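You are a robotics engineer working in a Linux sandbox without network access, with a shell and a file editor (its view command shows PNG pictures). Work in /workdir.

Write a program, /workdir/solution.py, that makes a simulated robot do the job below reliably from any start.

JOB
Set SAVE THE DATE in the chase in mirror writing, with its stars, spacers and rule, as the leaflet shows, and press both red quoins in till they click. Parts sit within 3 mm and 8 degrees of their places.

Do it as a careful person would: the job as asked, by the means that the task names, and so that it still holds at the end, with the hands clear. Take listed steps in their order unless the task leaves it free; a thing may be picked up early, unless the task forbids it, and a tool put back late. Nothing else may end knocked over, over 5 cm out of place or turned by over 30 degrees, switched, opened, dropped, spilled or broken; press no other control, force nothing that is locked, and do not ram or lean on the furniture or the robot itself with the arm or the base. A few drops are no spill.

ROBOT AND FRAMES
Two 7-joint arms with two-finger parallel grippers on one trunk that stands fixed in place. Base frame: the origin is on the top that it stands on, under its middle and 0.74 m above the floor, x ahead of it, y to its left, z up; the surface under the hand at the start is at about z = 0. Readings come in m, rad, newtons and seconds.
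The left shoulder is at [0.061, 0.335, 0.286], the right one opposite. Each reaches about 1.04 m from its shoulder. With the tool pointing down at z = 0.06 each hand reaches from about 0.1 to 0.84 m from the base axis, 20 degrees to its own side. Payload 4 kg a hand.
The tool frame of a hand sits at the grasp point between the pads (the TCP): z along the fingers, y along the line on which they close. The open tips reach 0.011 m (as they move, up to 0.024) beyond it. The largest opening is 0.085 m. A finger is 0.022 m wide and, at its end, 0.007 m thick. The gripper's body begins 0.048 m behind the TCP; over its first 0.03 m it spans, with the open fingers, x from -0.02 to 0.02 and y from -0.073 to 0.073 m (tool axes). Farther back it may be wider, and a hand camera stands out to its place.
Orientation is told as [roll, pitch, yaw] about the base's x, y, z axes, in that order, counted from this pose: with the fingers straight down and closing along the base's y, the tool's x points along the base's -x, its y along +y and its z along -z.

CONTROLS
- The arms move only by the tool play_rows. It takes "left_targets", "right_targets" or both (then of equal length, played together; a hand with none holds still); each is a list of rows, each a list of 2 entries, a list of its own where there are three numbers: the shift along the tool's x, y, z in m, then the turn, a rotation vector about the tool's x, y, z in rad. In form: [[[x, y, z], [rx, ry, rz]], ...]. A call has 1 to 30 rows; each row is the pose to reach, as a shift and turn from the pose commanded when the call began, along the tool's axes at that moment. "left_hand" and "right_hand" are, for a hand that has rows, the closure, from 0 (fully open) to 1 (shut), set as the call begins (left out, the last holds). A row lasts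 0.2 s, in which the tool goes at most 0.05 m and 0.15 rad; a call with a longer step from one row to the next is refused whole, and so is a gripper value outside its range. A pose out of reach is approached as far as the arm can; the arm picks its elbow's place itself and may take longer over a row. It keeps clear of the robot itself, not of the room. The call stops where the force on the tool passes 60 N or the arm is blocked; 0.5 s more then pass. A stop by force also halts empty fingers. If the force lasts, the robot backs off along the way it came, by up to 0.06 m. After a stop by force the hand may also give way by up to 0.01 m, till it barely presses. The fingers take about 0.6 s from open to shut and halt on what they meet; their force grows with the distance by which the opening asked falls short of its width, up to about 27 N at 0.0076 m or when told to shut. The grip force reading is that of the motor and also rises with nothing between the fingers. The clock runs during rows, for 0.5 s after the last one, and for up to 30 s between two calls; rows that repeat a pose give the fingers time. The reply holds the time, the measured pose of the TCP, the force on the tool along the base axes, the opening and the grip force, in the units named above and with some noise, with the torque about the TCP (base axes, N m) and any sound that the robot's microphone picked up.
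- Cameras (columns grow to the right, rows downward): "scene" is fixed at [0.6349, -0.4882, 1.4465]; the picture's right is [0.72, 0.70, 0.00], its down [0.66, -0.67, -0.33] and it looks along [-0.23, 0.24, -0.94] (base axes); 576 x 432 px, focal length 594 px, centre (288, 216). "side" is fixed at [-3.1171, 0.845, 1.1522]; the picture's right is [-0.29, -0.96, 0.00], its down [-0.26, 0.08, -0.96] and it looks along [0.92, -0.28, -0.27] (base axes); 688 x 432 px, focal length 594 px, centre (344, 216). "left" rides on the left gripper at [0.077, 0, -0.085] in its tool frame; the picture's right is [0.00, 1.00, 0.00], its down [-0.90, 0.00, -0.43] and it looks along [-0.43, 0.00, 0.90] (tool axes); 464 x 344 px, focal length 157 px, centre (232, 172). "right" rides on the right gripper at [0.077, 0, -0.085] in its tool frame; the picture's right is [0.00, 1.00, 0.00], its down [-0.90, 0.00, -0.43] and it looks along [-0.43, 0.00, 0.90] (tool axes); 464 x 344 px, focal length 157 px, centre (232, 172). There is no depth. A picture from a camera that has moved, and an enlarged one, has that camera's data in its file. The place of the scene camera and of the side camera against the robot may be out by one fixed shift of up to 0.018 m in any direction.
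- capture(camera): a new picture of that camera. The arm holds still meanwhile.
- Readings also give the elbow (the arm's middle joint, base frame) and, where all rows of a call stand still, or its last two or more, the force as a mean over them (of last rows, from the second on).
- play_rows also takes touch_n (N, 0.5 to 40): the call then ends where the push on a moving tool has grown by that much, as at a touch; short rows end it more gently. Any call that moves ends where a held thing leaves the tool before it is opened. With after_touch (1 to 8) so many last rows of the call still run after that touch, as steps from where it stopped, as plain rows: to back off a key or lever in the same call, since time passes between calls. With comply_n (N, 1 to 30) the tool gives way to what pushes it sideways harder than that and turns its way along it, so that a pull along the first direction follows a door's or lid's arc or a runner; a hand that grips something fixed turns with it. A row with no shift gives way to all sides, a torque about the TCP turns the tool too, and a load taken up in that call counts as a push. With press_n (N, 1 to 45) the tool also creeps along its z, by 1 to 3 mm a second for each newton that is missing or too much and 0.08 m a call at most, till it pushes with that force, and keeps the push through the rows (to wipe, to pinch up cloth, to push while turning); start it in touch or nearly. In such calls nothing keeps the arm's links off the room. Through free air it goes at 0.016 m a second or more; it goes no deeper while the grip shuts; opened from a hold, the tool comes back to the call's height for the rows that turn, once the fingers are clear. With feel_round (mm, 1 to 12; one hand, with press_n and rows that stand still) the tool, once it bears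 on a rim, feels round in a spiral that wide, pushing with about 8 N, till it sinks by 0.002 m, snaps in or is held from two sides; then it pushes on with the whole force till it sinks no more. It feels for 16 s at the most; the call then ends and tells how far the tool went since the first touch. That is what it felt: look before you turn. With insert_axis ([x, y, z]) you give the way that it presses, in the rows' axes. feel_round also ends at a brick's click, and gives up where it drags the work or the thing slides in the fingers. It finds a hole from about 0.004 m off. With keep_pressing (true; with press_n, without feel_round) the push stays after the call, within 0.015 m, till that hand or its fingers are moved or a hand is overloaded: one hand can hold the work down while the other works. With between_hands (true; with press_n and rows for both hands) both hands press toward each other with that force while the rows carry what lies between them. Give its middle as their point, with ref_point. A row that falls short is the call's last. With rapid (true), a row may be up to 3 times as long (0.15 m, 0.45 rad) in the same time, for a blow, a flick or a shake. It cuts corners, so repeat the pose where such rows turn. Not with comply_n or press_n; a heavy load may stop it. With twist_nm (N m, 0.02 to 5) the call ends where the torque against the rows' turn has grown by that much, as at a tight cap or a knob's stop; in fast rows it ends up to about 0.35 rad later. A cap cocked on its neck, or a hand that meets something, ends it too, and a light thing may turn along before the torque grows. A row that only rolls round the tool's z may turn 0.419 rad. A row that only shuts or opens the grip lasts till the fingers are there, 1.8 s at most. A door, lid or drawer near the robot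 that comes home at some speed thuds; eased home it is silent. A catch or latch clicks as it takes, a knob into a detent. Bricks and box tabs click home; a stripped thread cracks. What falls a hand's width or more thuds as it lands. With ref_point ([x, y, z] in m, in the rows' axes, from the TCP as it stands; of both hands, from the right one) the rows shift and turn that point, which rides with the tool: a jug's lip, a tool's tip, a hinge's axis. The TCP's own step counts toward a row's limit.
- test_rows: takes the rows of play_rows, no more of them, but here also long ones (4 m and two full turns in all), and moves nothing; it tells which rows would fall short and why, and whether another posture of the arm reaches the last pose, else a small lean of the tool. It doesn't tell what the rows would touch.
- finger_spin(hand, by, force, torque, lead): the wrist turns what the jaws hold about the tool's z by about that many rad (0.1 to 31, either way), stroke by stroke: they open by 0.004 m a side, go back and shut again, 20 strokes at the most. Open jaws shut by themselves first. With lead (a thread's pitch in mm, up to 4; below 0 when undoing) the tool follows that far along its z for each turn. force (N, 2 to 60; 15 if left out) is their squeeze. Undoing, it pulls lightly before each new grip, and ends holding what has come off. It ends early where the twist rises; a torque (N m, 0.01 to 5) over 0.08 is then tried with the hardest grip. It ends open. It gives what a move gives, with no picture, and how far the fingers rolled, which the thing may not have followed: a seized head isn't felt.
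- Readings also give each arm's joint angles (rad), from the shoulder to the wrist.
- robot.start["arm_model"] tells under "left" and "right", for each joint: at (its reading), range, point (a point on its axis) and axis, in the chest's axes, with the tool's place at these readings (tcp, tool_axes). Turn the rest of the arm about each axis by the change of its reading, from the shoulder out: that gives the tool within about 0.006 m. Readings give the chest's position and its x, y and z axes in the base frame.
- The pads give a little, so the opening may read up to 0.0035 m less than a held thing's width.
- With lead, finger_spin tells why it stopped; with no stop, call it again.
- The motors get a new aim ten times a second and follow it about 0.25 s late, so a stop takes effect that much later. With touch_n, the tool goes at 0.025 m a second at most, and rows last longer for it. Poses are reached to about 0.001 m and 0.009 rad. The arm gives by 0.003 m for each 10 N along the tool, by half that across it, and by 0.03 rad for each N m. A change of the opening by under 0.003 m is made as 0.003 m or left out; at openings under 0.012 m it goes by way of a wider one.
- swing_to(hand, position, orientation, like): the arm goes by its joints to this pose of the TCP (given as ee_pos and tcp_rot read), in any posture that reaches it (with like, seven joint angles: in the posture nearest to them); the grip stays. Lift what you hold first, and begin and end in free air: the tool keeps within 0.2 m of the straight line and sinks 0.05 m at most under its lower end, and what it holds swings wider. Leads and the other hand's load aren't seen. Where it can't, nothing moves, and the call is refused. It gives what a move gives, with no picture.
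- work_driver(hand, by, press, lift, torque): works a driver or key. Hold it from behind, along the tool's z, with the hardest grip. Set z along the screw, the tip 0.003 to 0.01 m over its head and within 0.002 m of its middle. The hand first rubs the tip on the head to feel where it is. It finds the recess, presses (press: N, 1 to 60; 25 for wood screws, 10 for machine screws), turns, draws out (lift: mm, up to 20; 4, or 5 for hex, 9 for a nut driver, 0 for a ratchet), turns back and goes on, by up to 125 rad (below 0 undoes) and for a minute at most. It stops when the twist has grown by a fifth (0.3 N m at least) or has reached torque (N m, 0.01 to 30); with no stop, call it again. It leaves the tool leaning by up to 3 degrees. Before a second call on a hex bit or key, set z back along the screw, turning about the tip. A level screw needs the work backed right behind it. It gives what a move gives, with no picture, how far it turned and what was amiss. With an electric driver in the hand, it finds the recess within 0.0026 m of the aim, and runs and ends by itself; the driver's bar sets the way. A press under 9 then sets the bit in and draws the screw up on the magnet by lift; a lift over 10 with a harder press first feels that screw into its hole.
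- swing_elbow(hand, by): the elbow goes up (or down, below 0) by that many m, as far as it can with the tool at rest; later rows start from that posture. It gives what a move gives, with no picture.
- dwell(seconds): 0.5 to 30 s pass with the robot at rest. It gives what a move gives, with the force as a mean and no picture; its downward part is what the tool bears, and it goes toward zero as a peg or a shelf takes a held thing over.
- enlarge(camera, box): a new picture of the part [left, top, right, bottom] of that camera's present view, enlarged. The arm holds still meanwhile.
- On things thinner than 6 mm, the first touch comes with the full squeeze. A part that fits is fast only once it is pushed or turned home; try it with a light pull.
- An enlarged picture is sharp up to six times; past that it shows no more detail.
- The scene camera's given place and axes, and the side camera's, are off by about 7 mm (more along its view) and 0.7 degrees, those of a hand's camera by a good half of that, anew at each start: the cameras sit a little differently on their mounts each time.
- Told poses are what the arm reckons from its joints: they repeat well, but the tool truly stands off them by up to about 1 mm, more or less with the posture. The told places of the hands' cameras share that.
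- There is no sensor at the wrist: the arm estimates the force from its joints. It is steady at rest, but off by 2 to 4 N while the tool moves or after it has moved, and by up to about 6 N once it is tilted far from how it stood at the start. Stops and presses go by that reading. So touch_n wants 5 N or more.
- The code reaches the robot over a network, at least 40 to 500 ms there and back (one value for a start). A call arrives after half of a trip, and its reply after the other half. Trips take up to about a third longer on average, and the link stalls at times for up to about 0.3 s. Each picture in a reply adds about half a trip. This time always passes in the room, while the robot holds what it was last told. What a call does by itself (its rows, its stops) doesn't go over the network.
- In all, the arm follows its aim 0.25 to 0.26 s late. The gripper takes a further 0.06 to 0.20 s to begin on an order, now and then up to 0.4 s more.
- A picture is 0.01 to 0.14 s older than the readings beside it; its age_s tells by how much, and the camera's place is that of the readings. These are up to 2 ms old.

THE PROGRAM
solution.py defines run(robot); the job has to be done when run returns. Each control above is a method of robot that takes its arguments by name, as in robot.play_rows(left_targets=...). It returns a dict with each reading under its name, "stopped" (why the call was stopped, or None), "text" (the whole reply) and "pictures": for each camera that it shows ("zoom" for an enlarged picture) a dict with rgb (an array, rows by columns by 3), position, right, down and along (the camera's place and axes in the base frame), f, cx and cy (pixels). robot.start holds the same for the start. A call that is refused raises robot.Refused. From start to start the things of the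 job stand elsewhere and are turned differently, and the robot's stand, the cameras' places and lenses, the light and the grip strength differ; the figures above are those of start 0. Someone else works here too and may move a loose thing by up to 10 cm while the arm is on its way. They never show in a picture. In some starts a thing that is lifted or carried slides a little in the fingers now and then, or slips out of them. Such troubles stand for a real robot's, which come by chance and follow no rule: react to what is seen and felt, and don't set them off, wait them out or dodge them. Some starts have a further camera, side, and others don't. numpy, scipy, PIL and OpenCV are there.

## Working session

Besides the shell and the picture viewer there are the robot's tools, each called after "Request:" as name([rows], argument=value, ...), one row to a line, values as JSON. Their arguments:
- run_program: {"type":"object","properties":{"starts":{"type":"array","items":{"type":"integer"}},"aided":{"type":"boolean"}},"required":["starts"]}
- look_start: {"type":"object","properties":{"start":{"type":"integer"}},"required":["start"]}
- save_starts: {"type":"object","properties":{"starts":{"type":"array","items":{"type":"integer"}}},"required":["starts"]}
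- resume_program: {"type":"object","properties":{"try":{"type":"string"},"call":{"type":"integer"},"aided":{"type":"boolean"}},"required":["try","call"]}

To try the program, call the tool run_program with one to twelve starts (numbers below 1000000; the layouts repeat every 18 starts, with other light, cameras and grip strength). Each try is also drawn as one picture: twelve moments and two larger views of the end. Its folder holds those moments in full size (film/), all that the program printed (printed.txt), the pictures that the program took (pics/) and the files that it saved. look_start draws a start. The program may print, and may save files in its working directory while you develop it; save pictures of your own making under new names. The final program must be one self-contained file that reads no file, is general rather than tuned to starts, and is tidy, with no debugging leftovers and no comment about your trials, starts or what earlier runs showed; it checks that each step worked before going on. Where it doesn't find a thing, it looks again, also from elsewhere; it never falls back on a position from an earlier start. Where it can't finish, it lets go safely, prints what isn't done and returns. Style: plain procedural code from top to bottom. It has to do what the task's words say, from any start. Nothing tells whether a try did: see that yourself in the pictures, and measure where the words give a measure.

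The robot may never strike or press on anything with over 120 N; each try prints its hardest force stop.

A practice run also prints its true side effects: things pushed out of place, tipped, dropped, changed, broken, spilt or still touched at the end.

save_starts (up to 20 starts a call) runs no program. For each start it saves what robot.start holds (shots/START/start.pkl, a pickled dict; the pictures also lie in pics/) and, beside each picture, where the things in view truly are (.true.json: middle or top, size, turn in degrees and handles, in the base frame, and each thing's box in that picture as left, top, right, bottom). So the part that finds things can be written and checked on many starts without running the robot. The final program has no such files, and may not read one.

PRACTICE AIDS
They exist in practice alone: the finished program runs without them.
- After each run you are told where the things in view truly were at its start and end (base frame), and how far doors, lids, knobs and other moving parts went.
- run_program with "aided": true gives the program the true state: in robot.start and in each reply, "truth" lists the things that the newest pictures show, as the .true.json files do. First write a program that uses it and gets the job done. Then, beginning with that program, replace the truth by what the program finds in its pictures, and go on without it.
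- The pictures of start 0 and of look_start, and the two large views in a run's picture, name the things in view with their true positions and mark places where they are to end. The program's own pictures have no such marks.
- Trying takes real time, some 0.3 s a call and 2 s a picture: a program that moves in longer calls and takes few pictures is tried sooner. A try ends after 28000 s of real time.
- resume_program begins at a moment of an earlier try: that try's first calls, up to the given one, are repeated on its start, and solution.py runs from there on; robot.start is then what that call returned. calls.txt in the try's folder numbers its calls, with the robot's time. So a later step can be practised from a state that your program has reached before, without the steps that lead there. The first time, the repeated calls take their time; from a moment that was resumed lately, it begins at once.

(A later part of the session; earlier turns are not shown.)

```bash
cd /workdir; cat src/c_reach.py src/d_move.py
```

```text
# ------------------------------------------------------------------------------------- reach

def wrist_offset(hand, tool):
    return tool[:3, 3] - WRIST_TO_TCP * tool[:3, 2] - SHOULDER[hand]


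def posture(hand, tool):
    """The joint angles that put a hand at a pose with the elbow up, or as near as they can."""
    x, y, z = wrist_offset(hand, tool)
    bend = (x * x + y * y + z * z - UPPER_ARM ** 2 - FOREARM ** 2) / (2 * UPPER_ARM * FOREARM)
    elbow = math.acos(min(max(bend, -1), 1))
    azimuth = math.atan2(y, x)
    shoulder = (math.atan2(math.hypot(x, y), z)
                - math.atan2(FOREARM * math.sin(elbow), UPPER_ARM + FOREARM * math.cos(elbow)))
    rest = pose(yaw=azimuth, pitch=shoulder + elbow)[:3, :3].T @ tool[:3, :3] * [-1, -1, 1]
    side = SIDE[hand]
    return [-side * azimuth, shoulder, 0.0, elbow, side * math.atan2(rest[1, 2], rest[0, 2]),
            math.acos(min(max(rest[2, 2], -1), 1)), side * math.atan2(rest[2, 1], -rest[2, 0])]


def twist(hand, tool):
    """How far the camera is turned from pointing away from the arm's own base."""
    x, y, _ = tool[:3, 3] - SHOULDER[hand]
    return wrap(angles(tool)[0] + np.pi - math.atan2(y, x))


def facing(hand, position, turn, pitch=0.0, roll=0.0):
    """The tool pose at a position that has the given twist."""
    x, y, _ = np.array(position) - SHOULDER[hand]
    return tool_pose(position, math.atan2(y, x) + turn - np.pi, pitch, roll)


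def strain(hand, tool):
    """How awkward a pose is for an arm: zero with room to spare, infinite where it cannot be held."""
    span = np.linalg.norm(wrist_offset(hand, tool))
    if not NEAREST_WRIST < span < FARTHEST_WRIST:
        return np.inf
    joints = posture(hand, tool)
    roll = max(abs(joints[6]), abs(twist(hand, tool)))
    camera = apply(tool, CAMERA)
    gap = min(math.dist(point[:2], base[:2]) for point in (camera, tool[:2, 3]) for base in SHOULDER.values())
    if roll > 2.8 or joints[5] > 1.95 or abs(joints[4]) > 2.2 or gap < 0.115:
        return np.inf
    return (2 * max(roll - 1.8, 0) ** 2 + 20 * max(span - 0.66, 0) + 30 * max(0.26 - span, 0)
            + 10 * max(0.16 - gap, 0))


def within_reach(hand, tool, margin=-0.004):
    """The pose, moved toward or away from the arm's base as far as its reach demands."""
    offset = wrist_offset(hand, tool)
    radius = np.linalg.norm(offset[:2])
    near, far = (math.sqrt(max(span ** 2 - offset[2] ** 2, 0.2 ** 2))
                 for span in (NEAREST_WRIST + margin, FARTHEST_WRIST - margin))
    return pose([*offset[:2] * (np.clip(radius, near, far) / radius - 1), 0]) @ tool


def glide(hand, start, goal, step):
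    """Poses in steps from start to goal, turning the way that keeps the last joint in range."""
    ends = np.array([[*tool[:3, 3], twist(hand, tool), *angles(tool)[1:]] for tool in (start, goal)])
    count = 1
    while True:
        poses = [within_reach(hand, facing(hand, between[:3], *between[3:]))
                 for between in np.linspace(*ends, count + 1)[1:-1]] + [goal]
        rows = np.array([row(a, b) for a, b in zip([start] + poses, poses)])
        excess = (np.linalg.norm(rows, axis=2) / [step, 0.135]).max()
        if excess <= 1 or count > 200:
            return poses
        count = max(count + 1, int(count * excess))


def row(start, goal):
    """The shift and the turn that lead from one pose to another, along the axes of the first."""
    change = np.linalg.inv(start) @ goal
    return [change[:3, 3].tolist(), Rotation.from_matrix(change[:3, :3]).as_rotvec().tolist()]


# ------------------------------------------------------------------------------------ moving

def note(world, reply):
    """Keeps the readings of a reply."""
    world.readings = reply
    for line in reply["text"].splitlines():
        if not re.match("left_|right_|clock|chest|head pan|(left|right) joints allow|a touch in row", line) and "as much as was asked" not in line:  #D
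            print(("! " if line.startswith("heard") else "  ") + f"{reply['clock']} {line[:200]}")  #D
        for sound in re.findall("snap|click|pop", line) if line.startswith("heard") else []:
            world.clicked = sound != "pop"
    for hand in SIDE:
        roll, pitch, yaw = reply[f"{hand}_tcp_rot"]
        world.tools[hand] = tool_pose(reply[f"{hand}_ee_pos"], yaw, pitch, roll)
    return reply


def tool_of(world):
    return world.tools[world.hand]


def reading(world, name):
    return world.readings[f"{world.hand}_{name}"]


def play(world, poses, opening=None, **options):
    """Leads the working hand through the poses. Gives the reason if it was stopped."""
    if opening is not None:
        options[f"{world.hand}_hand"] = max(1 - opening / FULL_OPENING, 0)
    options[f"{world.hand}_targets"] = [row(tool_of(world), goal) for goal in poses]
    stopped = note(world, world.robot.play_rows(**options))["stopped"]
    if held := world.held:
        world.trail = [(tool_of(world) @ held.pose)[:3, 3]] + world.trail[:1]
        if reading(world, "grip_width") < held.width / 2:
            world.held = None
            raise Mishap(f"the {held.kind} has slipped out of the fingers")
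    return stopped


def move(world, goal, step=0.04, opening=None):
    """Goes straight to a pose through free air."""
    while True:
        poses = glide(world.hand, tool_of(world), goal, step)
        batch = poses[:20]
        stopped = play(world, batch + batch[-1:], opening)
        shift, turn = np.linalg.norm(row(tool_of(world), batch[-1]), axis=1)
        if stopped or shift > 0.006 or turn > 0.05:
            world.blocked = not stopped
            print(f"  short {np.round(batch[-1][:3, 3], 3)} at {np.round(tool_of(world)[:3, 3], 3)} {shift:.3f} {turn:.3f} q {reading(world, 'joint angles')} F {reading(world, 'wrist_force')}")  #D
            raise Mishap(stopped or "the arm falls short")
        if len(poses) == len(batch):
            return


def feel(world, goal, force, step=0.004):
    """Goes slowly toward a pose close by. Tells whether a touch ended the move."""
    poses = glide(world.hand, tool_of(world), goal, max(step, math.dist(tool_of(world)[:3, 3], goal[:3, 3]) / 25))
    return play(world, poses, touch_n=force) is not None


def set_fingers(world, opening):
    play(world, [tool_of(world)] * 2, opening)
    return reading(world, "grip_width")


def rise(world, height):
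    """Lifts the hand straight up to a height, and takes most of the lean out of it."""
    high = raised(tool_of(world), max(height - tool_of(world)[2, 3], 0))
    for goal, step in ((high, 0.015), (straightened(high), 0.04)):
        move(world, within_reach(world.hand, goal), step)


def intrusion(world, tool):
    """How far the hand, its camera or the wrist come too close to what stands round the open ground."""
    points = apply(tool, [(0, 0, 0), (0, -0.07, -0.06), (0, 0.07, -0.06), CAMERA, (0, 0, -0.15), (0, 0, -0.3)])
    return max(*[0.05, 0.0, 0.0, 0.025, 0.055, 0.055] - look_up(world.room, points), 0)


def burden(world, hand, tool):
    """How awkward a pose is for an arm, what stands about and the parked arm included."""
    idle = world.parking["left" if hand == "right" else "right"]
    gap = math.dist(apply(tool, (0, 0, -WRIST_TO_TCP))[:2], idle[:2])
    return strain(hand, tool) + 40 * intrusion(world, tool) + 10 * max(0.3 - gap, 0) + 200 * max(0.16 - gap, 0)


def route(world, goal):
    """The poses to head for: the goal, after a detour if the straight way intrudes anywhere."""
    hand, start = world.hand, tool_of(world)

    def cost(goals):
        poses = [tool for a, b in zip([start] + goals, goals) for tool in glide(hand, a, b, 0.04)]
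        return max(intrusion(world, tool) for tool in poses) + 0.0002 * len(poses)

    if cost([goal]) < max(intrusion(world, start), intrusion(world, goal)) + 0.015:
        return [goal]
    z = max(start[2, 3], goal[2, 3])
    spots = MAP_POINTS[::15, ::15][world.room[::15, ::15] > 0.08]
    detours = [facing(hand, (x, y, z), twist(hand, end)) for x, y, _ in spots for end in (start, goal)]
    return min([[goal]] + [[via, goal] for via in detours if strain(hand, via) < np.inf], key=cost)


def swing(world, goal):
    """Goes by the joints to a pose high above the table, ending with the elbow up."""
    yaw, pitch, roll = angles(goal)
    try:
        reply = world.robot.swing_to(hand=world.hand, position=goal[:3, 3].tolist(),
                                     orientation=[roll, pitch, yaw], like=posture(world.hand, goal))
    except world.robot.Refused as refusal:
        print(f"! swing refused {refusal}")  #D
        move(world, goal)
    else:
        if note(world, reply)["stopped"]:
            raise Mishap(reply["stopped"])


def above(world, hand, tool):
    """A high pose near another one, from which the arm can swing clear of everything."""
    turn = np.clip(twist(hand, tool), -2.4, 2.4)
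    for x, y in np.linspace(tool[:2, 3], (0.36, 0.08 * SIDE[hand]), 13):
        high = facing(hand, (x, y, 0.32), turn)
        if 0.32 < math.dist((x, y), SHOULDER[hand][:2]) < 0.52 and SIDE[hand] * y > -0.06 and look_up(world.room, (x, y)) > 0.14:
            break
    return high


def roll_to(world, turn):
    """Turns the hand about its own axis to a given twist."""
    start = tool_of(world)
    while abs(change := twist(world.hand, tool_of(world)) - turn) > 0.3:
        rolls = np.linspace(0, np.clip(change, -2.8, 2.8), 9)[1:]
        if play(world, [tool_of(world) @ pose(yaw=roll) for roll in rolls]) or np.allclose(tool_of(world), start, atol=0.1):
            return
        start = tool_of(world)


def park(world):
    hand = world.hand
    if hand is not None:
        if tool_of(world)[2, 3] < 0.3:
            move(world, above(world, hand, tool_of(world)))
        swing(world, facing(hand, world.parking[hand], np.clip(twist(hand, tool_of(world)), -2.4, 2.4)))
        world.hand = None


def unblock(world):
    """Frees an arm that has got no farther: goes up as far as it can and swings to an easy pose."""
    start = tool_of(world)
    play(world, [raised(start, z) for z in np.linspace(0, max(0.25 - start[2, 3], 0), 9)[1:]])
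    if tool_of(world)[2, 3] > 0.14:
        swing(world, facing(world.hand, (0.38, 0.12 * SIDE[world.hand], 0.32), twist(world.hand, start) / 2))
    world.blocked = False


def bring_in(world, hand, goal):
    """Swings a hand from its parking place to a high pose, once the other one is parked."""
    park(world)
    world.hand = hand
    roll_to(world, twist(hand, goal))
    swing(world, goal)


def travel(world, hand, goal, step=0.04, opening=None):
    """Brings a hand to a pose above the work, with the other one out of the way."""
    if world.hand != hand:
        bring_in(world, hand, above(world, hand, goal))
    for waypoint in route(world, goal):
        move(world, waypoint, step, opening)
    sag = SHOULDER[hand][2] + UPPER_ARM * math.cos(posture(hand, goal)[1]) - reading(world, "elbow")[2]
    print(f"   travel {hand} {np.round(goal[:3, 3], 3)} sag {sag:.3f} q {reading(world, 'joint angles')}")  #D
    if sag > 0.03:
        note(world, world.robot.swing_elbow(hand=hand, by=float(sag)))


# ----------------------------------------------------------------------------------- looking

def look(world, points=None):
    """A view by the working hand's camera, enlarged to the given points."""
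    hand, camera = world.hand, world.cameras[world.hand]
    if points is None:
        picture = world.robot.capture(camera=hand)["pictures"][hand]
    else:
        camera.pose = tool_of(world) @ camera.on_tool @ camera.mount
        pixels = np.clip(project(camera, points), 0, camera.size)
        low, high = pixels.min(axis=0), pixels.max(axis=0)
        size = camera.size * max(*(high - low) / camera.size, 1 / 6)
        corner = np.clip((low + high - size) / 2, 0, camera.size - size)
        box = np.round([*corner, *(corner + size)]).astype(int).tolist()
        picture = world.robot.enlarge(camera=hand, box=box)["pictures"]["zoom"]
    return make_view(picture, camera.mount, camera.gains)


def corners(place, width, depth):
    return apply(place, np.c_[rectangle(width, depth), np.zeros(4)])


def credible(world, parts):
    """The parts, less those seen where a closer look has already shown nothing."""
    return [part for part in parts
            if all(part.kind != kind or apart(part.pose, place) > 0.006 for kind, place in world.mirages)]


def remember(world, parts):
    """Takes newly seen parts into the list of loose ones, in place of what was thought to be there."""
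    for part in credible(world, parts):
        former = [old for old in world.loose if apart(old.pose, part.pose) < 0.013]
        if part.kind in SYMMETRIC:
            # A part that looks the same both ways up is taken to stand as it did, or as the letters by it.
            like = ([old for old in former if old.kind == part.kind]
                    or [other for other in parts + world.loose
                        if other.kind not in SYMMETRIC and apart(other.pose, part.pose) < 0.15])
            if sum(other.pose[:2, 0] @ part.pose[:2, 0] for other in like) < 0:
                part.pose = part.pose @ HALF_TURN
        world.loose = [old for old in world.loose if all(old is not gone for gone in former)] + [part]


def note_rule(world, place):
    if place is not None:
        world.loose = [part for part in world.loose if part.kind != "rule"]
        remember(world, [SimpleNamespace(kind="rule", pose=place)])


def forget(world, place):
    world.loose = [part for part in world.loose if apart(part.pose, place) > 0.005]


def calibrate(world, hand, tray):
    """Works out how a hand's camera sits on it, from views of a tray at several turns and heights."""
    camera = world.cameras[hand]
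    views, spots, sights = [], [], []
    sense = np.copysign(1, twist(hand, world.tools[hand]))
    for turn, aside, z in ((1.5, 0, 0.19), (0.7, 0.05, 0.10), (0, -0.07, 0.17), (0, 0.07, 0.17),
                           (-0.7, -0.05, 0.10), (-1.5, 0, 0.19)):
        tool = facing(hand, (*tray[:2], z), sense * turn) @ pose((-0.04, aside, 0))
        with suppress(Mishap):
            travel(world, hand, within_reach(hand, tool, margin=0.03), opening=FULL_OPENING)
        views.append(look(world, corners(pose(tray), 1.2 * z, 1.2 * z)))
        for block in find_blocks(views[-1], tray, 0.16, world.chase, free=(0, 1, 2, 5)):
            middle = block.pose[:3, 3]
            known = [k for k, spot in enumerate(spots) if math.dist(spot, middle) < 0.028]
            sights.append((views[-1], known[0] if known else len(spots), project(views[-1], middle)))
            spots += [] if known else [middle]
    if len(sights) - len(spots) < 8:
        return False

    def misses(unknowns):
        mount = twisted(np.eye(4), unknowns[:6])
        for view in views:
            view.pose = view.told @ mount
        points = np.c_[unknowns[6:].reshape(-1, 2), np.array(spots)[:, 2]]
        errors = [(project(view, points[k]) - pixel) * view.pose[2, 3] / view.f for view, k, pixel in sights]
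        return np.r_[np.ravel(errors), 0.03 * unknowns[:6]]

    result = least_squares(misses, np.r_[np.zeros(6), np.array(spots)[:, :2].ravel()],
                           loss="cauchy", f_scale=0.0005, x_scale=0.001)
    print(f"calibrated {hand} {np.round(result.x[:6] * 1000, 2)} median {np.median(np.abs(result.fun)) * 1000:.3f} sights {len(sights)} spots {len(spots)}")  #D
    if np.median(np.abs(misses(result.x))) > 0.0005:
        return False
    camera.mount = twisted(np.eye(4), result.x[:6])
    for view in views:
        remember(world, find_blocks(view, tray, 0.16, world.chase))
    return True


def map_ground(world, table):
    """Maps how far each point lies inside the open ground, and inside bare table or a tray's floor."""
    def inside(area):
        return MAP_PITCH * (ndimage.distance_transform_edt(area) - ndimage.distance_transform_edt(~area))

    chase = on_chase(world.chase, MAP_POINTS)
    trays = np.any([tray.area for tray in world.trays], axis=0)
    ground = cv2.morphologyEx((table | chase | trays).astype(np.uint8), cv2.MORPH_CLOSE, disc(7))
    labels, _ = ndimage.label(cv2.morphologyEx(ground, cv2.MORPH_OPEN, disc(3)))
    ground = labels == labels[chase].max()
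    world.room = inside(ground)
    world.floors = {0.0: inside(table & ground & ~trays), TRAY_FLOOR: inside(trays) - RIM_WIDTH}
    for (hand, side), y in product(SIDE.items(), (0.30, 0.35, 0.40, 0.45)):
        if look_up(world.room, (0.35, side * y)) > 0.12:
            world.parking[hand] = (0.35, side * y, 0.48)


def scenery(world, margin):
    """A map of the heights of the trays, the chase and the known parts, all widened by a margin."""
    inside = cv2.resize(world.floors[TRAY_FLOOR], None, fx=4, fy=4)
    on_rim = np.abs(inside + RIM_WIDTH / 2) < RIM_WIDTH / 2 + margin
    heights = np.select([on_rim, inside > -margin], [TRAY_RIM, TRAY_FLOOR])
    boxes = [(world.chase, CHASE_SIZE, margin, CHASE_TOP)]
    boxes += [(world.chase @ pose((0, y, 0)), size, -margin, CHANNEL_FLOOR) for y, *size in CHANNELS]
    for frame, parts in ((world.chase, world.done), (np.eye(4), world.loose)):
        boxes += [(frame @ part.pose, size_of(part.kind)[:2], margin, (frame @ part.pose)[2, 3] + RELIEF)
                  for part in parts]
    for frame, size, growth, height in boxes:
        if min(size) + 2 * growth > 0:
            cv2.fillConvexPoly(heights, cells(heights, corners(frame, *np.add(size, 2 * growth))), height)
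    return heights


def raise_hands(world):
    """Lifts both hands clear, parks them elbow up and balances their cameras' colours."""
    for hand in sorted(SIDE, key=lambda hand: -SIDE[hand] * world.tools[hand][1, 3]):
        world.hand = hand
        start = tool_of(world)
        play(world, [raised(start, z) for z in np.linspace(0, max(0.38 - start[2, 3], 0), 9)[1:]], FULL_OPENING)
        note(world, world.robot.swing_elbow(hand=hand, by=0.3))
        swing(world, facing(hand, world.parking[hand], -1.3 * SIDE[hand]))
        world.cameras[hand].gains = colour_gains(look(world))
    world.hand = None


def lookouts():
    return [(hand, tool_pose((x, y, 0.44), np.pi)) for hand, x, y in
            (("left", 0.31, 0.03), ("right", 0.31, -0.06), ("left", 0.24, -0.04), ("right", 0.40, 0.02))]


def take_stock(world, views):
    """Notes the chase, the trays, the rule and the open ground from views of the whole table."""
    table = np.zeros(MAP_POINTS.shape[:2], bool)
    world.trays, chases = [], []
    for hand, view in views:
        view.pose = view.told @ world.cameras[hand].mount
        table |= surfaces(map_view(view, 0))[0]
        world.trays += [new for new in find_trays(view)
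                        if all(math.dist(new.middle, old.middle) > 0.1 for old in world.trays)]
        chases.append(find_chase(view))
    world.chase = next((chase for chase in chases if chase is not None), world.chase)
    if world.chase is not None and world.trays:
        map_ground(world, table)
        for _, view in views:
            note_rule(world, find_rule(view))


def survey(world):
    """Looks over the table from above, and calibrates both cameras on the blocks in the trays."""
    views = []
    for hand, tool in lookouts():
        bring_in(world, hand, tool)
        views.append((hand, look(world)))
        take_stock(world, views)
        if world.chase is not None and len(world.trays) > 1:
            break
    if world.chase is None or not world.trays:
        raise Stuck("the chase or the trays are nowhere to be seen")
    for hand in sorted(SIDE, key=lambda hand: hand != world.hand):
        trays = sorted(world.trays, key=lambda tray: math.dist(tray.middle, SHOULDER[hand]))
        if not any(calibrate(world, hand, tray.middle) for tray in trays[:1] + trays):
            raise Stuck(f"the {hand} camera does not show the blocks clearly")
    take_stock(world, views)
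    print("chase", np.round(world.chase[:3, 3], 4), np.degrees(heading(world.chase)), "trays", [np.round(t.middle, 3) for t in world.trays], world.parking)  #D
    print("loose", " ".join(f"{p.kind}({p.pose[0, 3]:.3f},{p.pose[1, 3]:.3f},{np.degrees(heading(p.pose)):.0f})" for p in world.loose))  #D


def vantage(world, hand, wanted):
    """The pose nearest to a wanted one from which a hand can safely look, and how poor it is."""
    options = []
    for share in (0, 0.15, 0.3):
        inward = pose([*share * (np.array([0.33, 0.1 * SIDE[hand]]) - wanted[:2, 3]), 0])
        tool = within_reach(hand, inward @ wanted, 0.02)
        options.append((burden(world, hand, tool) + 200 * intrusion(world, tool) + 30 * apart(tool, wanted), tool))
    return min(options, key=lambda option: option[0])


def look_from(world, plans, points):
    """Views of some points from the cheapest of several plans, each a hand and its wanted poses."""
    def cost(plan):
        hand, tools = plan
        change = 0.5 * (hand != world.hand) + 0.15 * abs(twist(hand, tools[0]) - twist(hand, world.tools[hand]))
        return np.mean([min(vantage(world, hand, tool)[0], 20) for tool in tools]) + change

    hand, tools = min(plans, key=cost)
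    views = []
    for poorness, tool in (vantage(world, hand, tool) for tool in tools):
        if poorness < 10:
            travel(world, hand, tool, opening=FULL_OPENING)
            views.append(look(world, points))
    return views


def look_down(world, point, height, size):
    """A view of a square of ground from straight above, in a list that is empty if it is out of reach."""
    plans = [(hand, [facing(hand, (*point[:2], height), turn) @ pose((-0.3 * height, 0, 0))])
             for hand, turn in product(SIDE, np.linspace(-2.4, 2.4, 13))]
    return look_from(world, plans, corners(pose((*point[:2], BODY)), size, size))


def look_round(world, point, height, size):
    """Views of a square of ground from four sides."""
    plans = [(hand, [facing(hand, (*point[:2], height), turn + sense * more) @ pose((-0.055, 0.85 * side * height, 0))
                     for more, side in ((-0.8, 1), (-0.8, -1), (0.8, -1), (0.8, 1))])
             for hand, turn, sense in product(SIDE, np.linspace(-1.8, 1.8, 7), (-1, 1))]
    return look_from(world, plans, corners(pose((*point[:2], BODY)), size, size))


def inspect(world, kind, point):
    """Looks from all sides for a part near a point, other than the known ones. Gives it, with
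    whether it stands upright on the table or in a tray, or None."""
    views, seen = look_down(world, point, 0.21, 0.24), []
    for view in views:
        seen = find_blocks(view, point, 0.15, world.chase)
        if kind == "rule" and (rough := find_rule(view, point[:2], (0.4, 0.4))) is not None:
            seen.append(SimpleNamespace(kind=kind, pose=fit_rule(view, rough)[0]))
    strangers = [part.pose for part in credible(world, seen) if part.kind == kind
                 and all(old.kind != kind or apart(old.pose, part.pose) > 0.008 for old in world.loose)]
    remember(world, [part for part in seen if all(part.pose is not other for other in strangers)])
    point = min([place[:3, 3] for place in strangers] or [point], key=lambda other: math.dist(other, point))
    for _ in range(2):
        views += look_round(world, point, *((0.19, 0.25) if kind == "rule" else (0.12, 0.15)))
        found, score = find_body(views, kind, point, 0.1, scenery(world, -0.0045)) if len(views) > 2 else (None, 0)
        print(f"! inspect {kind} at {np.round(point[:2], 3)} views {len(views)} score {score:.2f} " + ("" if found is None else f"pos {np.round(found[:3, 3], 3)} up {np.round(found[2, :3], 2)} strangers {[np.round(s[:3, 3], 3).tolist() for s in strangers]}"))  #D
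        if score < 0.65 or math.dist(found[:2, 3], point[:2]) < 0.05:
            break
        point, views = found[:3, 3], []
    if score < 0.75:
        return None
    upright = [place for place in strangers if math.dist(place[:3, 3], found[:3, 3]) < 0.003 and found[2, 2] > 0.997]
    return SimpleNamespace(kind=kind, pose=(upright or [found])[0], standing=bool(upright))


def search(world, kind):
    """Looks for a stray part: where it was last, then, if one of its kind is still unaccounted
    for, in the trays and all over the open ground."""
    points = list(world.trail)
    if sum(part.kind == kind for part in world.loose + world.done) < sum(place.kind == kind for place in forme()):
        last = (points or [world.chase[:3, 3]])[0]
        others = list(MAP_POINTS[10::35, 10::35][world.room[10::35, 10::35] > 0.05])
        others.sort(key=lambda point: math.dist(point, last))
        near = 4 * bool(points)
        points += others[:near] + [tray.middle for tray in world.trays] + others[near:]
    for k, point in enumerate(points):
        try:
            if all(math.dist(point[:2], former[:2]) > 0.04 for former in points[:k]):
                if part := inspect(world, kind, point):
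                    return part
        except Mishap:
            unblock(world)
    return None
```

```bash
cd /workdir; cat src/e_plan.py src/b_tell.py; cat dev/x_drop.py
```

```text
# ---------------------------------------------------------------------------------- planning

def forme():
    """The places in the chase, in the order in which the leaflet fills them."""
    z = CHANNEL_FLOOR + BODY - CHASE_TOP
    places, quoins = [], []
    for y, kinds in ROWS:
        x = CHANNEL_END
        for kind in kinds:
            places.append(SimpleNamespace(kind=kind, pose=pose((x - WIDTH[kind] / 2, y, z))))
            x -= WIDTH[kind]
        quoins.append(SimpleNamespace(kind="quoin", pose=pose(((x - CHANNEL_END) / 2, y, z))))
    return places + [SimpleNamespace(kind="rule", pose=pose((0, 0, z)))] + quoins


def lifted(place):
    """The pose of a part at the height at which it is carried."""
    return raised(place, CARRY_HEIGHT + BODY - place[2, 3])


def grasp_pose(kind, turn, lean):
    """The tool's pose in the frame of a part, with the pads kept back from its leading face."""
    tool = tool_pose((0, 0, PAD * abs(math.sin(lean)) - BITE), turn, lean) @ pose((0, 0, -TIP))
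    lead = PAD * math.cos(lean) + BITE * max(math.tan(lean * math.cos(turn)), 0)
    return pose((min(WIDTH[kind] / 2 - 0.001 - lead, 0), 0, 0)) @ tool


def effort(world, hand, place, grasp):
    """How awkward it is for a hand to hold a part at a pose, and above it."""
    return max(burden(world, hand, place @ grasp), strain(hand, lifted(place) @ grasp))


def finger_points(across):
    """Points on the ends of the fingers, when they are opened for a part."""
    return np.array([(x, side * (across / 2 + y), TIP) for x in np.linspace(-PAD, PAD, 5)
                     for side in (-1, 1) for y in np.linspace(0, FINGER_SLACK + 0.008, 4)])


def finger_room(world, grip):
    """The gap between the opened fingers and the nearest other part."""
    fingers = apply(grip.pose @ grip.grasp, finger_points(grip.across))
    gaps = [0.01]
    for other in world.loose:
        if 0.005 < apart(other.pose, grip.pose) < 0.1:
            beyond = np.abs(apply(np.linalg.inv(other.pose), fingers)) - size_of(other.kind) / 2
            gaps.append(beyond[:, :2].max(axis=1).min())
    return min(gaps)


def setbacks(world, hand, tool):
    """The cost of a grip for being like those that have failed at the same spot."""
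    return sum(2 + 2 * (hand == other and np.allclose(tool, old, atol=0.12)) for other, old in world.tried
               if apart(tool @ pose((0, 0, TIP)), old @ pose((0, 0, TIP))) < 0.012 and abs(tool[:3, 1] @ old[:3, 1]) > 0.9)


def grips_for(world, kind, place):
    """The ways in which either hand can hold an upright part at a pose, cheapest first."""
    options = []
    for hand, turn, lean in product(SIDE, (0, np.pi), np.linspace(-0.35, 0.35, 15)):
        grasp = grasp_pose(kind, turn, lean)
        cost = effort(world, hand, place, grasp) + 8 * abs(lean) + setbacks(world, hand, place @ grasp) / 2
        options.append(SimpleNamespace(kind=kind, hand=hand, grasp=grasp, across=DEPTH[kind],
                                       stance=pose((0, 0, BODY)), cost=cost, spot=None))
    return sorted((grip for grip in options if grip.cost < np.inf), key=lambda grip: grip.cost)


def direct_grips(world, part, target):
    """The ways to carry an upright part straight to its place."""
    options = []
    for flip in [np.eye(4)] + [HALF_TURN] * (part.kind in PLAIN):
        for grip in grips_for(world, part.kind, target):
            grip.pose = part.pose @ flip
            room = finger_room(world, grip)
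            grip.cost += (effort(world, grip.hand, grip.pose, grip.grasp) + 0.2 * (grip.hand != world.hand)
                          + 500 * max(0.003 - room, 0) + 10 * (room < 0.0007)
                          + setbacks(world, grip.hand, grip.pose @ grip.grasp))
            options.append(grip)
    return options


@lru_cache(None)
def hand_points(across):
    """Points on the fingers and round the gripper, its camera and the wrist."""
    turns = np.linspace(0, 2 * np.pi, 24, endpoint=False)
    sections = [(0, 0.016, across / 2 + 0.035, z) for z in np.arange(-0.04, 0, 0.012)]
    sections += [(0, 0.028, 0.08, z) for z in np.arange(-0.07, -0.04, 0.012)]
    sections += [(0, 0.045 - 0.05 * z, 0.065, z) for z in np.arange(-0.32, -0.075, 0.012)]
    sections += [(CAMERA[0], 0.025, 0.025, CAMERA[2] + z) for z in (-0.015, 0, 0.015)]
    rings = [np.c_[x + a * np.cos(turns), b * np.sin(turns), np.full(24, z)] for x, a, b, z in sections]
    return np.concatenate(rings + [finger_points(across) - [0, 0, back] for back in (0, 0.008, 0.016)])


def scraping(maps, tool, across):
    """The cost of a pose for touching the scenery, as mapped true to size and widened."""
    points = apply(tool, hand_points(across))
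    tight, wide = (look_up(heights, points) + 0.001 - points[:, 2] for heights in maps)
    return 12 * (tight.max() > 0) + 100 * tight.clip(0).sum() + 1.5 * (wide.max() > 0)


def stages(kind, tool, back):
    """The poses that lead to a leaning one: high above it, leaning there, and a way back from it."""
    behind = tool @ pose((0, 0, -back))
    high = raised(behind, max(0.065 + 0.85 * size_of(kind).max() - behind[2, 3], 0))
    return [straightened(high), high, behind]


def leaning_effort(world, hand, kind, tool):
    """How awkward it is for a hand to get to a pose that may lean far."""
    if strain(hand, tool) == np.inf:
        return np.inf
    return max(burden(world, hand, each) for each in stages(kind, tool, 0.03) + [tool])


def lean_cost(tool):
    _, pitch, _ = angles(tool)
    if tool[2, 2] > -0.3 or abs(tool[2, 1]) > 0.65 or pitch < -0.62:
        return np.inf
    return abs(pitch) + 4 * abs(tool[2, 1]) + 10 * max(pitch - 1.1, -0.5 - pitch, 0)


def turns_to_go(kind, up):
    """How many more times a part has to be turned over in the hand when this axis of it points up."""
    _, y, z = np.round(up)
    if z == 1 or (z and kind == "spacer"):
        return 0
    return 2 if z or (y and kind == "rule") else 1


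@lru_cache(None)
def holds(kind):
    """The ways to hold a part so as to stand it on any of its faces. Each has the tool's pose in
    the part's frame, and as its stance the part's pose over the spot where it is stood."""
    size = size_of(kind)
    pad = np.array(list(product(np.arange(-0.01, 0.011, 0.002), [0], TIP - np.arange(0.001, 0.025, 0.002))))
    options = []
    for turn, lean, back in product(CUBE_TURNS, np.arange(-0.6, 1.25, 0.1), (-0.001, 0.002, 0.005, 0.008)):
        length, across, height = np.abs(turn) @ size
        stance = joined(turn, (0, 0, height / 2)) @ pose((0, 0, BODY - size[2] / 2))
        tool = tool_pose((0, 0, height / 2), 0, lean) @ pose((0, 0, -TIP - back))
        x, _, z = apply(tool, pad).T
        cover = np.mean((np.abs(x) < length / 2) & (z < height))
        if across < 0.05 and z.min() > 0.002 and cover > 0.08:
            steps = turns_to_go(kind, turn[2])
            options.append(SimpleNamespace(kind=kind, grasp=np.linalg.inv(stance) @ tool, across=across, stance=stance,
                                           steps=steps, cost=8 * steps + lean_cost(tool) + 20 * max(0.3 - cover, 0)))
    return options


def free_spots(world, kind, near):
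    """Places on the table and in the trays with room for a part, at several headings."""
    radius = max(WIDTH[kind] / 2 + 0.015, 0.036)
    points = [point + [0, 0, z] for z, room in world.floors.items() if not (z and kind == "rule")
              for point in MAP_POINTS[::5, ::5][room[::5, ::5] > radius]]
    points = [point for point in points if not on_chase(world.chase, point, radius)
              and all(math.dist(point[:2], part.pose[:2, 3]) > radius + WIDTH[part.kind] / 2 + 0.006
                      for part in world.loose)]
    points.sort(key=lambda point: math.dist(point[:2], near[:2, 3]))
    turns = np.arange(12) * np.pi / 6 + world.random.uniform(0, 0.5)
    return [pose(point, yaw) for point in points[::max(len(points) // 100, 1)] for yaw in turns]


def best_spot(world, grip, near, onward=None):
    """The cost and the free spot of the easiest way to stand a held part down. Given a function
    that tells the cost of going on from there, it counts that in."""
    maps = [scenery(world, margin) for margin in (0.002, 0.008)]
    options = [(leaning_effort(world, grip.hand, grip.kind, spot @ grip.stance @ grip.grasp)
                + 3 * apart(spot, near) + world.random.uniform(0, 0.3), spot)
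               for spot in free_spots(world, grip.kind, near)]
    best = np.inf, None
    for cost, spot in sorted(options, key=lambda option: option[0]):
        if cost < best[0]:
            cost += scraping(maps, spot @ grip.stance @ grip.grasp, grip.across)
        if cost < best[0] and onward:
            cost += onward(spot @ grip.stance)
        if cost < best[0]:
            best = cost, spot
    return best


def onward_cost(world, grip, target):
    """A function that tells how awkward the next grip will be, once the part stands at a pose."""
    if grip.steps == 0:
        nexts = grips_for(world, grip.kind, target)[:6]
        return lambda place: min([20] + [each.cost + effort(world, each.hand, place, each.grasp) for each in nexts])
    nexts = [hold for hold in holds(grip.kind)
             if hold.steps < grip.steps and lean_cost(grip.stance @ hold.grasp) < np.inf][::3]
    return lambda place: min([6] + [leaning_effort(world, hand, grip.kind, place @ hold.grasp)
                                    for hand, hold in product(SIDE, nexts)])


def relay_grips(world, part, target):
    """The best few ways to carry a part to a free spot, so that it gets nearer to standing upright
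    there and can be taken on to its place."""
    loose, world.loose = world.loose, [other for other in world.loose if other is not part]
    maps = [scenery(world, margin) for margin in (0, 0.003)]
    world.loose = loose
    options = []
    for hold in holds(part.kind):
        tool = part.pose @ hold.grasp
        if (cost := hold.cost + lean_cost(tool)) < np.inf:
            cost += scraping(maps, tool, hold.across)
            for hand in SIDE:
                more = leaning_effort(world, hand, part.kind, tool) + setbacks(world, hand, tool)
                options.append(SimpleNamespace(**vars(hold) | {"cost": cost + more}, hand=hand, pose=part.pose))
    chosen = []
    for grip in sorted(options, key=lambda grip: grip.cost):
        if grip.cost < min((other.cost for other in chosen), default=np.inf) and len(chosen) < 6 and not any(
                other.hand == grip.hand and np.allclose(other.stance, grip.stance) for other in chosen):
            cost, grip.spot = best_spot(world, grip, part.pose, onward_cost(world, grip, target))
            grip.cost += cost
            chosen.append(grip)
    return chosen


def choose_grip(world, place, stray=None):
    """Which loose part is to fill a place and how to take it, or how to pick up a stray one."""
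    target = world.chase @ place.pose
    parts = [stray] if stray else [part for part in world.loose if part.kind == place.kind]
    if not parts:
        raise Stuck(f"no {place.kind} is to be found")
    options = [] if stray else [grip for part in parts for grip in direct_grips(world, part, target)]
    if min((grip.cost for grip in options), default=np.inf) > 5:
        options += [grip for part in parts for grip in relay_grips(world, part, target)]
    options = [grip for grip in options if grip.cost < np.inf]
    if not options:
        raise Stuck(f"there is no way to bring the {place.kind} to its place")
    return min(options, key=lambda grip: grip.cost + 2 * (grip.spot is not None))


def pressing_pose(world, home):
    """The hand and the pose in which its shut fingertips rest on a quoin, clear of the type."""
    options = []
    for hand, turn, lean in product(SIDE, np.arange(4) * np.pi / 2, np.linspace(-0.35, 0.35, 15)):
        tips = tool_pose((0, 0, 0), turn, lean)
        points = apply(tips, np.c_[rectangle(2 * PAD, 0.014), np.zeros(4)])
        lowest = points[points[:, 2] < points[:, 2].min() + 0.001].mean(axis=0)
        grasp = pose(-lowest - [max((points - lowest)[:, 0].max() - 0.0055, 0), 0, 0]) @ tips @ pose((0, 0, -TIP))
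        change = 1 if hand != world.hand else 0.2 * abs(twist(hand, home @ grasp) - twist(hand, tool_of(world)))
        options.append((effort(world, hand, home, grasp) + 15 * abs(lean) + change, hand, home @ grasp))
    return min(options, key=lambda option: option[0])[1:]


# ------------------------------------------------------------------- parts that lie any way up

EDGE_BINS = 12
CUBE_TURNS = Rotation.create_group("O").as_matrix()


@lru_cache(None)
def solid(kind):
    """The body of a part as a prism: its corners about its centre, its edges as pairs of corners,
    and its faces, the top first, as normals and as lists of corners."""
    x, y, z = WIDTH[kind] / 2, DEPTH[kind] / 2, BODY / 2
    half = [(x, z), (x, QUOIN_TAPER - z), (QUOIN_SOLE / 2, -z)] if kind == "quoin" else [(x, z), (x, -z)]
    profile = [(-x, z)] + half + [(-a, b) for a, b in half[:0:-1]]
    n = len(profile)
    corners = np.array([(a, side, b) for side in (-y, y) for a, b in profile])
    faces = [[k, (k + 1) % n, (k + 1) % n + n, k + n] for k in range(n)] + [[*range(n)][::-1], [*range(n, 2 * n)]]
    normals = np.array([np.cross(*np.diff(corners[face[:3]], axis=0)) for face in faces])
    normals /= np.linalg.norm(normals, axis=1, keepdims=True)
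    pairs = np.array(sorted({(min(pair), max(pair)) for face in faces for pair in zip(face, np.roll(face, 1))}))
    borders = np.array([[a in face and b in face for a, b in pairs] for face in faces], np.float32)
    for edge in np.flatnonzero(np.linalg.norm(borders.T @ normals, axis=1) > 1.9):
        # A blunt edge shows only in outline, when just one of its faces is in view.
        borders[borders[:, edge].argmax(), edge] = -1
    unit = np.eye(2 * n)
    shares = np.linspace(0.12, 0.88, 4)[:, None]
    return SimpleNamespace(
        corners=corners, normals=normals, pairs=pairs,
        offsets=np.array([normal @ corners[face[0]] for normal, face in zip(normals, faces)]),
        borders=borders,
        on_edges=np.array([shares * unit[a] + (1 - shares) * unit[b] for a, b in pairs], np.float32),
        on_faces=np.array([0.45 * unit[face].mean(axis=0) + 0.55 * unit[face[:2] + face[-2:]] for face in faces], np.float32))


def clues(view, kind, slack):
    """Maps of a view, blurred by some slack: its edges in each direction, then how well each
    point would pass for the top of a part of the kind, and for any other face of it."""
    scale = view.f / (1.2 * view.pose[2, 3])
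    rgb = cv2.GaussianBlur(view.rgb, (0, 0), 0.8)
    across, down = (cv2.Sobel(np.log(rgb + 20), -1, *order, scale=1 / 8) for order in ((1, 0), (0, 1)))
    slopes = np.array([np.abs(math.cos(turn) * down - math.sin(turn) * across).max(axis=2)
                       for turn in np.arange(EDGE_BINS) * np.pi / EDGE_BINS])
    steepest = slopes.max(axis=0)
    ridge = np.maximum(steepest - 0.85 * cv2.GaussianBlur(steepest, (0, 0), 2.5) - 0.5 * np.median(steepest), 0)
    strength = ridge / np.hypot(cv2.dilate(ridge, disc(2)), 0.012)
    r, g, b = np.moveaxis(rgb, -1, 0)
    yellow = (g - b) / (g + b + 1)
    if kind == "quoin":
        colour = (r > 1.7 * g) & (g < 1.5 * b + 8)
    elif kind == "spacer":
        colour = (np.abs(yellow) < 0.06) + 0.5 * ((yellow >= 0.06) & (yellow < 0.18))
    else:
        colour = np.clip((yellow - 0.08) / 0.12, 0, 1) * (g > 0.45 * r)
    top = side = colour - cv2.dilate(strength, disc(1))
    if kind in GLYPHS:
        top = cv2.dilate(np.clip(steepest / 0.15, 0, 1) * (yellow > 0.05), disc(round(0.003 * scale)))
    maps = [cv2.dilate(strength * (slope / (steepest + 1e-6)) ** 6, disc(int(slack * scale))) for slope in slopes]
    return np.array([cv2.GaussianBlur(each.astype(np.float32), (0, 0), max(slack * scale, 0.7))
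                     for each in maps + [top, side]])


def agreement(views, maps, kind, turns, centres):
    """How well bodies at many poses agree with the views."""
    body = solid(kind)
    total = 0
    for view, layers in zip(views, maps):
        size = np.array(layers.shape[:0:-1])
        pixels = project(view, body.corners @ turns.transpose(0, 2, 1) + centres[:, None]).astype(np.float32)
        eyes = np.einsum("nij,ni->nj", turns, view.pose[:3, 3] - centres)
        facing = np.maximum(eyes @ body.normals.T - body.offsets, 0) / np.linalg.norm(eyes, axis=1, keepdims=True)

        def mean(weights, mixes, layer):
            u, v = (np.rint(pixels[..., k] @ mixes.reshape(-1, mixes.shape[2]).T).astype(int) for k in (0, 1))
            values = layers[np.repeat(layer, 4, axis=-1), np.clip(v, 0, size[1] - 1), np.clip(u, 0, size[0] - 1)]
            values *= (u >= 0) & (v >= 0) & (u < size[0]) & (v < size[1])
            return (values * np.repeat(weights, 4, axis=1)).sum(axis=1) / (4 * weights.sum(axis=1))

        spans = pixels[:, body.pairs[:, 1]] - pixels[:, body.pairs[:, 0]]
        bins = np.rint(np.arctan2(spans[..., 1], spans[..., 0]) * EDGE_BINS / np.pi).astype(int) % EDGE_BINS
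        lengths = np.linalg.norm(spans, axis=2) ** 0.5 * np.abs((facing > 0) @ body.borders).clip(0, 1)
        total += (mean(lengths, body.on_edges, bins)
                  + 0.5 * mean(facing, body.on_faces, EDGE_BINS + (np.arange(len(body.normals)) > 0)))
    return total / len(views)


def legibility(views, kind, place):
    """Above zero if the views that face the top of a part show its letter there, below if not."""
    points = grid(np.eye(4), int(WIDTH[kind] / 0.001), int(DEPTH[kind] / 0.001), 0.001).reshape(-1, 3)
    inked = sum(np.array([cv2.pointPolygonTest(loop.astype(np.float32), point[:2], False) > 0 for point in points])
                for loop in glyph(kind)) % 2
    total = 0
    for view in views:
        eye = apply(np.linalg.inv(place), view.pose[:3, 3])
        seen = sample(view.rgb[..., 1], project(view, apply(place, points + [0, 0, RELIEF]))[:, None])[:, 0]
        if eye[2] > 0 and np.isfinite(seen).all():
            shades = np.log(seen + 10)
            match = np.cov(inked, shades)[0, 1] / (inked.std() * math.hypot(shades.std(), 0.1))
            total += (match - 0.25) * eye[2] / np.linalg.norm(eye)
    return total / len(views)


def find_body(views, kind, middle, radius, heights):
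    """The pose of a part near a point, whichever way it lies, and how well it fits the views.
    Random poses are tried, and the best of them are bettered in ever smaller steps."""
    body, random = solid(kind), np.random.default_rng(0)
    probes = np.r_[body.corners, body.corners[body.pairs].mean(axis=1), body.normals * 0.003]
    reach = np.linalg.norm(np.cross(np.eye(3), body.corners[0]), axis=1)

    def scores(turns, centres):
        points = probes @ turns.transpose(0, 2, 1) + centres[:, None]
        sunk = (look_up(heights, points) - points[..., 2]).max(axis=1)
        return agreement(views, maps, kind, turns, centres) - 40 * np.maximum(sunk - 0.002, 0)

    def best(turns, centres, count):
        values = np.concatenate([scores(turns[k:k + 5000], centres[k:k + 5000]) for k in range(0, len(turns), 5000)])
        chosen = np.argsort(-values)[:count]
        return turns[chosen], centres[chosen], values[chosen]

    def spun(count, spread):
        return Rotation.from_rotvec(random.normal(size=(count, 3)) * spread).as_matrix()

    maps = [clues(view, kind, 0.002) for view in views]
    points = random.uniform([-radius, -radius, 0.003], [radius, radius, 0.065], (32000, 1, 3)) + [*middle[:2], 0]
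    odds = (points[:, 0, 2] > look_up(heights, points[:, 0])).astype(float)
    for view, layers in zip(views, maps):
        edginess, likeness = (cv2.GaussianBlur(part.max(axis=0), (0, 0), 5).clip(0, 1) + 0.1
                              for part in np.split(layers, [EDGE_BINS]))
        odds *= sample(edginess * likeness, project(view, points), 0.2)[:, 0] ** 0.7
    count = 100000
    centres = random.choice(points[:, 0], count, p=odds / odds.sum()) + random.normal(0, 0.002, (count, 3))
    tilts = random.choice([0.03, 0.4], (count, 1))
    turns = spun(count, [0, 0, 9]) @ spun(count, tilts) @ random.choice(CUBE_TURNS, count)
    for slack, relabel, keep, rounds in ((0.002, 0, 1200, 6), (0.002, 0, 200, 8), (0.001, 20, 60, 10), (0.0004, 1, 24, 20)):
        if relabel:
            turns = (turns[:relabel, None] @ CUBE_TURNS).reshape(-1, 3, 3)
            centres = np.repeat(centres[:relabel], len(CUBE_TURNS), axis=0)
            maps = [clues(view, kind, slack) for view in views]
        turns, centres, values = best(turns, centres, keep)
        brood = max(8, 3000 // keep)
        for _ in range(rounds):
            steps = random.choice([0.4 * slack, slack, 0.003], (keep * brood, 1))
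            tried = (np.repeat(turns, brood, axis=0) @ spun(keep * brood, steps / reach),
                     np.repeat(centres, brood, axis=0) + random.normal(size=(keep * brood, 3)) * steps * 0.7)
            results = scores(*tried)
            winners = results.reshape(keep, brood).argmax(axis=1) + brood * np.arange(keep)
            gain = results[winners] > values
            turns[gain], centres[gain], values[gain] = (each[winners[gain]] for each in (*tried, results))
        turns, centres, values = best(turns, centres, keep)
    if kind == "spacer":
        turns[turns[:, 2, 2] < 0] *= [1, -1, -1]
    places = [joined(turn, centre) @ pose((0, 0, BODY / 2)) for turn, centre in zip(turns, centres)]
    if kind in GLYPHS:
        values += [0.7 * legibility(views, kind, place) for place in places]
    return places[np.argmax(values)], values.max()



def _run(robot):
    world = new_world(robot)
    raise_hands(world)
    survey(world)
    rng = np.random.default_rng(int(abs(world.chase[0, 3]) * 1e5))
    for place in forme()[:4]:
        fill(world, place)
    data, used = [], []
    first = [p for p in world.loose if p.kind in PLAIN]; rest = [p for p in world.loose if p.kind not in PLAIN]
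    rng.shuffle(first); rng.shuffle(rest)
    for part in [x for pair in zip(first[:4] + rest[:1], rest[1:]) for x in pair]:
        try:
            if all(part is not p for p in world.loose):
                near = [p for p in world.loose if p.kind == part.kind and apart(p.pose, part.pose) < 0.02]
                if not near: continue
                part = near[0]
            if any(math.dist(u[:2], part.pose[:2, 3]) < 0.05 for u in used): continue
            grip = grips(world, part, (0, np.pi), [0.0])[0]
            take(world, grip)
            for _ in range(3000):
                mode = rng.choice(['block', 'rim', 'chase', 'any'], p=[0.3, 0.2, 0.35, 0.15])
                if mode == 'block': p = rng.choice(world.loose).pose[:3, 3] + rng.normal(0, 0.012, 3)
                elif mode == 'chase': p = apply(world.chase, rng.uniform(-1, 1, 3) * [0.11, 0.075, 0])
                elif mode == 'rim':
                    c = MAP_POINTS[np.abs(world.floors[TRAY_FLOOR] + 0.004) < 0.003]; p = c[rng.integers(len(c))]
                else: p = np.array([rng.uniform(0.15, 0.5), rng.uniform(-0.4, 0.4), 0])
                lean = rng.choice([0, 0, rng.uniform(-0.45, 0.8)])
                tool = facing(world.hand, (p[0], p[1], 0.06), rng.uniform(-2, 2), lean) @ pose((0, 0, -TIP))
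                if part.kind == 'rule': tool = raised(facing(world.hand, (p[0], p[1], 0.085), rng.uniform(-2, 2), 0, rng.uniform(-0.4, 0.4)), 0)
                if burden(world, world.hand, tool) < 0.3 and room_at(world, p) > 0.1 and all(math.dist(u[:2], p[:2]) > 0.09 for u in used): break
            else:
                recover(world); continue
            travel(world, world.hand, tool, 0.03)
            set_fingers(world, 0.05); world.held = None
            used.append(p)
            guess = p + rng.normal(0, 0.012, 3)
            move(world, raised(tool_of(world), 0.04))
            n = len(_LOG)
            scan(world, guess)
            look_round(world, guess, *((0.19, 0.25) if part.kind == 'rule' else (0.12, 0.15)))
            truth = robot.capture(camera=world.hand).get('truth')
            data.append(dict(kind=part.kind, guess=guess, mode=mode, pics=list(range(n, len(_LOG))), truth=truth, loose=[(q.kind, q.pose) for q in world.loose],
                             done=[(q.kind, q.pose) for q in world.done], chase=world.chase))
            pickle.dump((data, world.room, world.floors, [(t.middle, t.area) for t in world.trays]), open('drops.pkl', 'wb'))
        except (Mishap, IndexError) as m:
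            print('! x', m)
            with suppress(Mishap): recover(world)
    withdraw(world)
```

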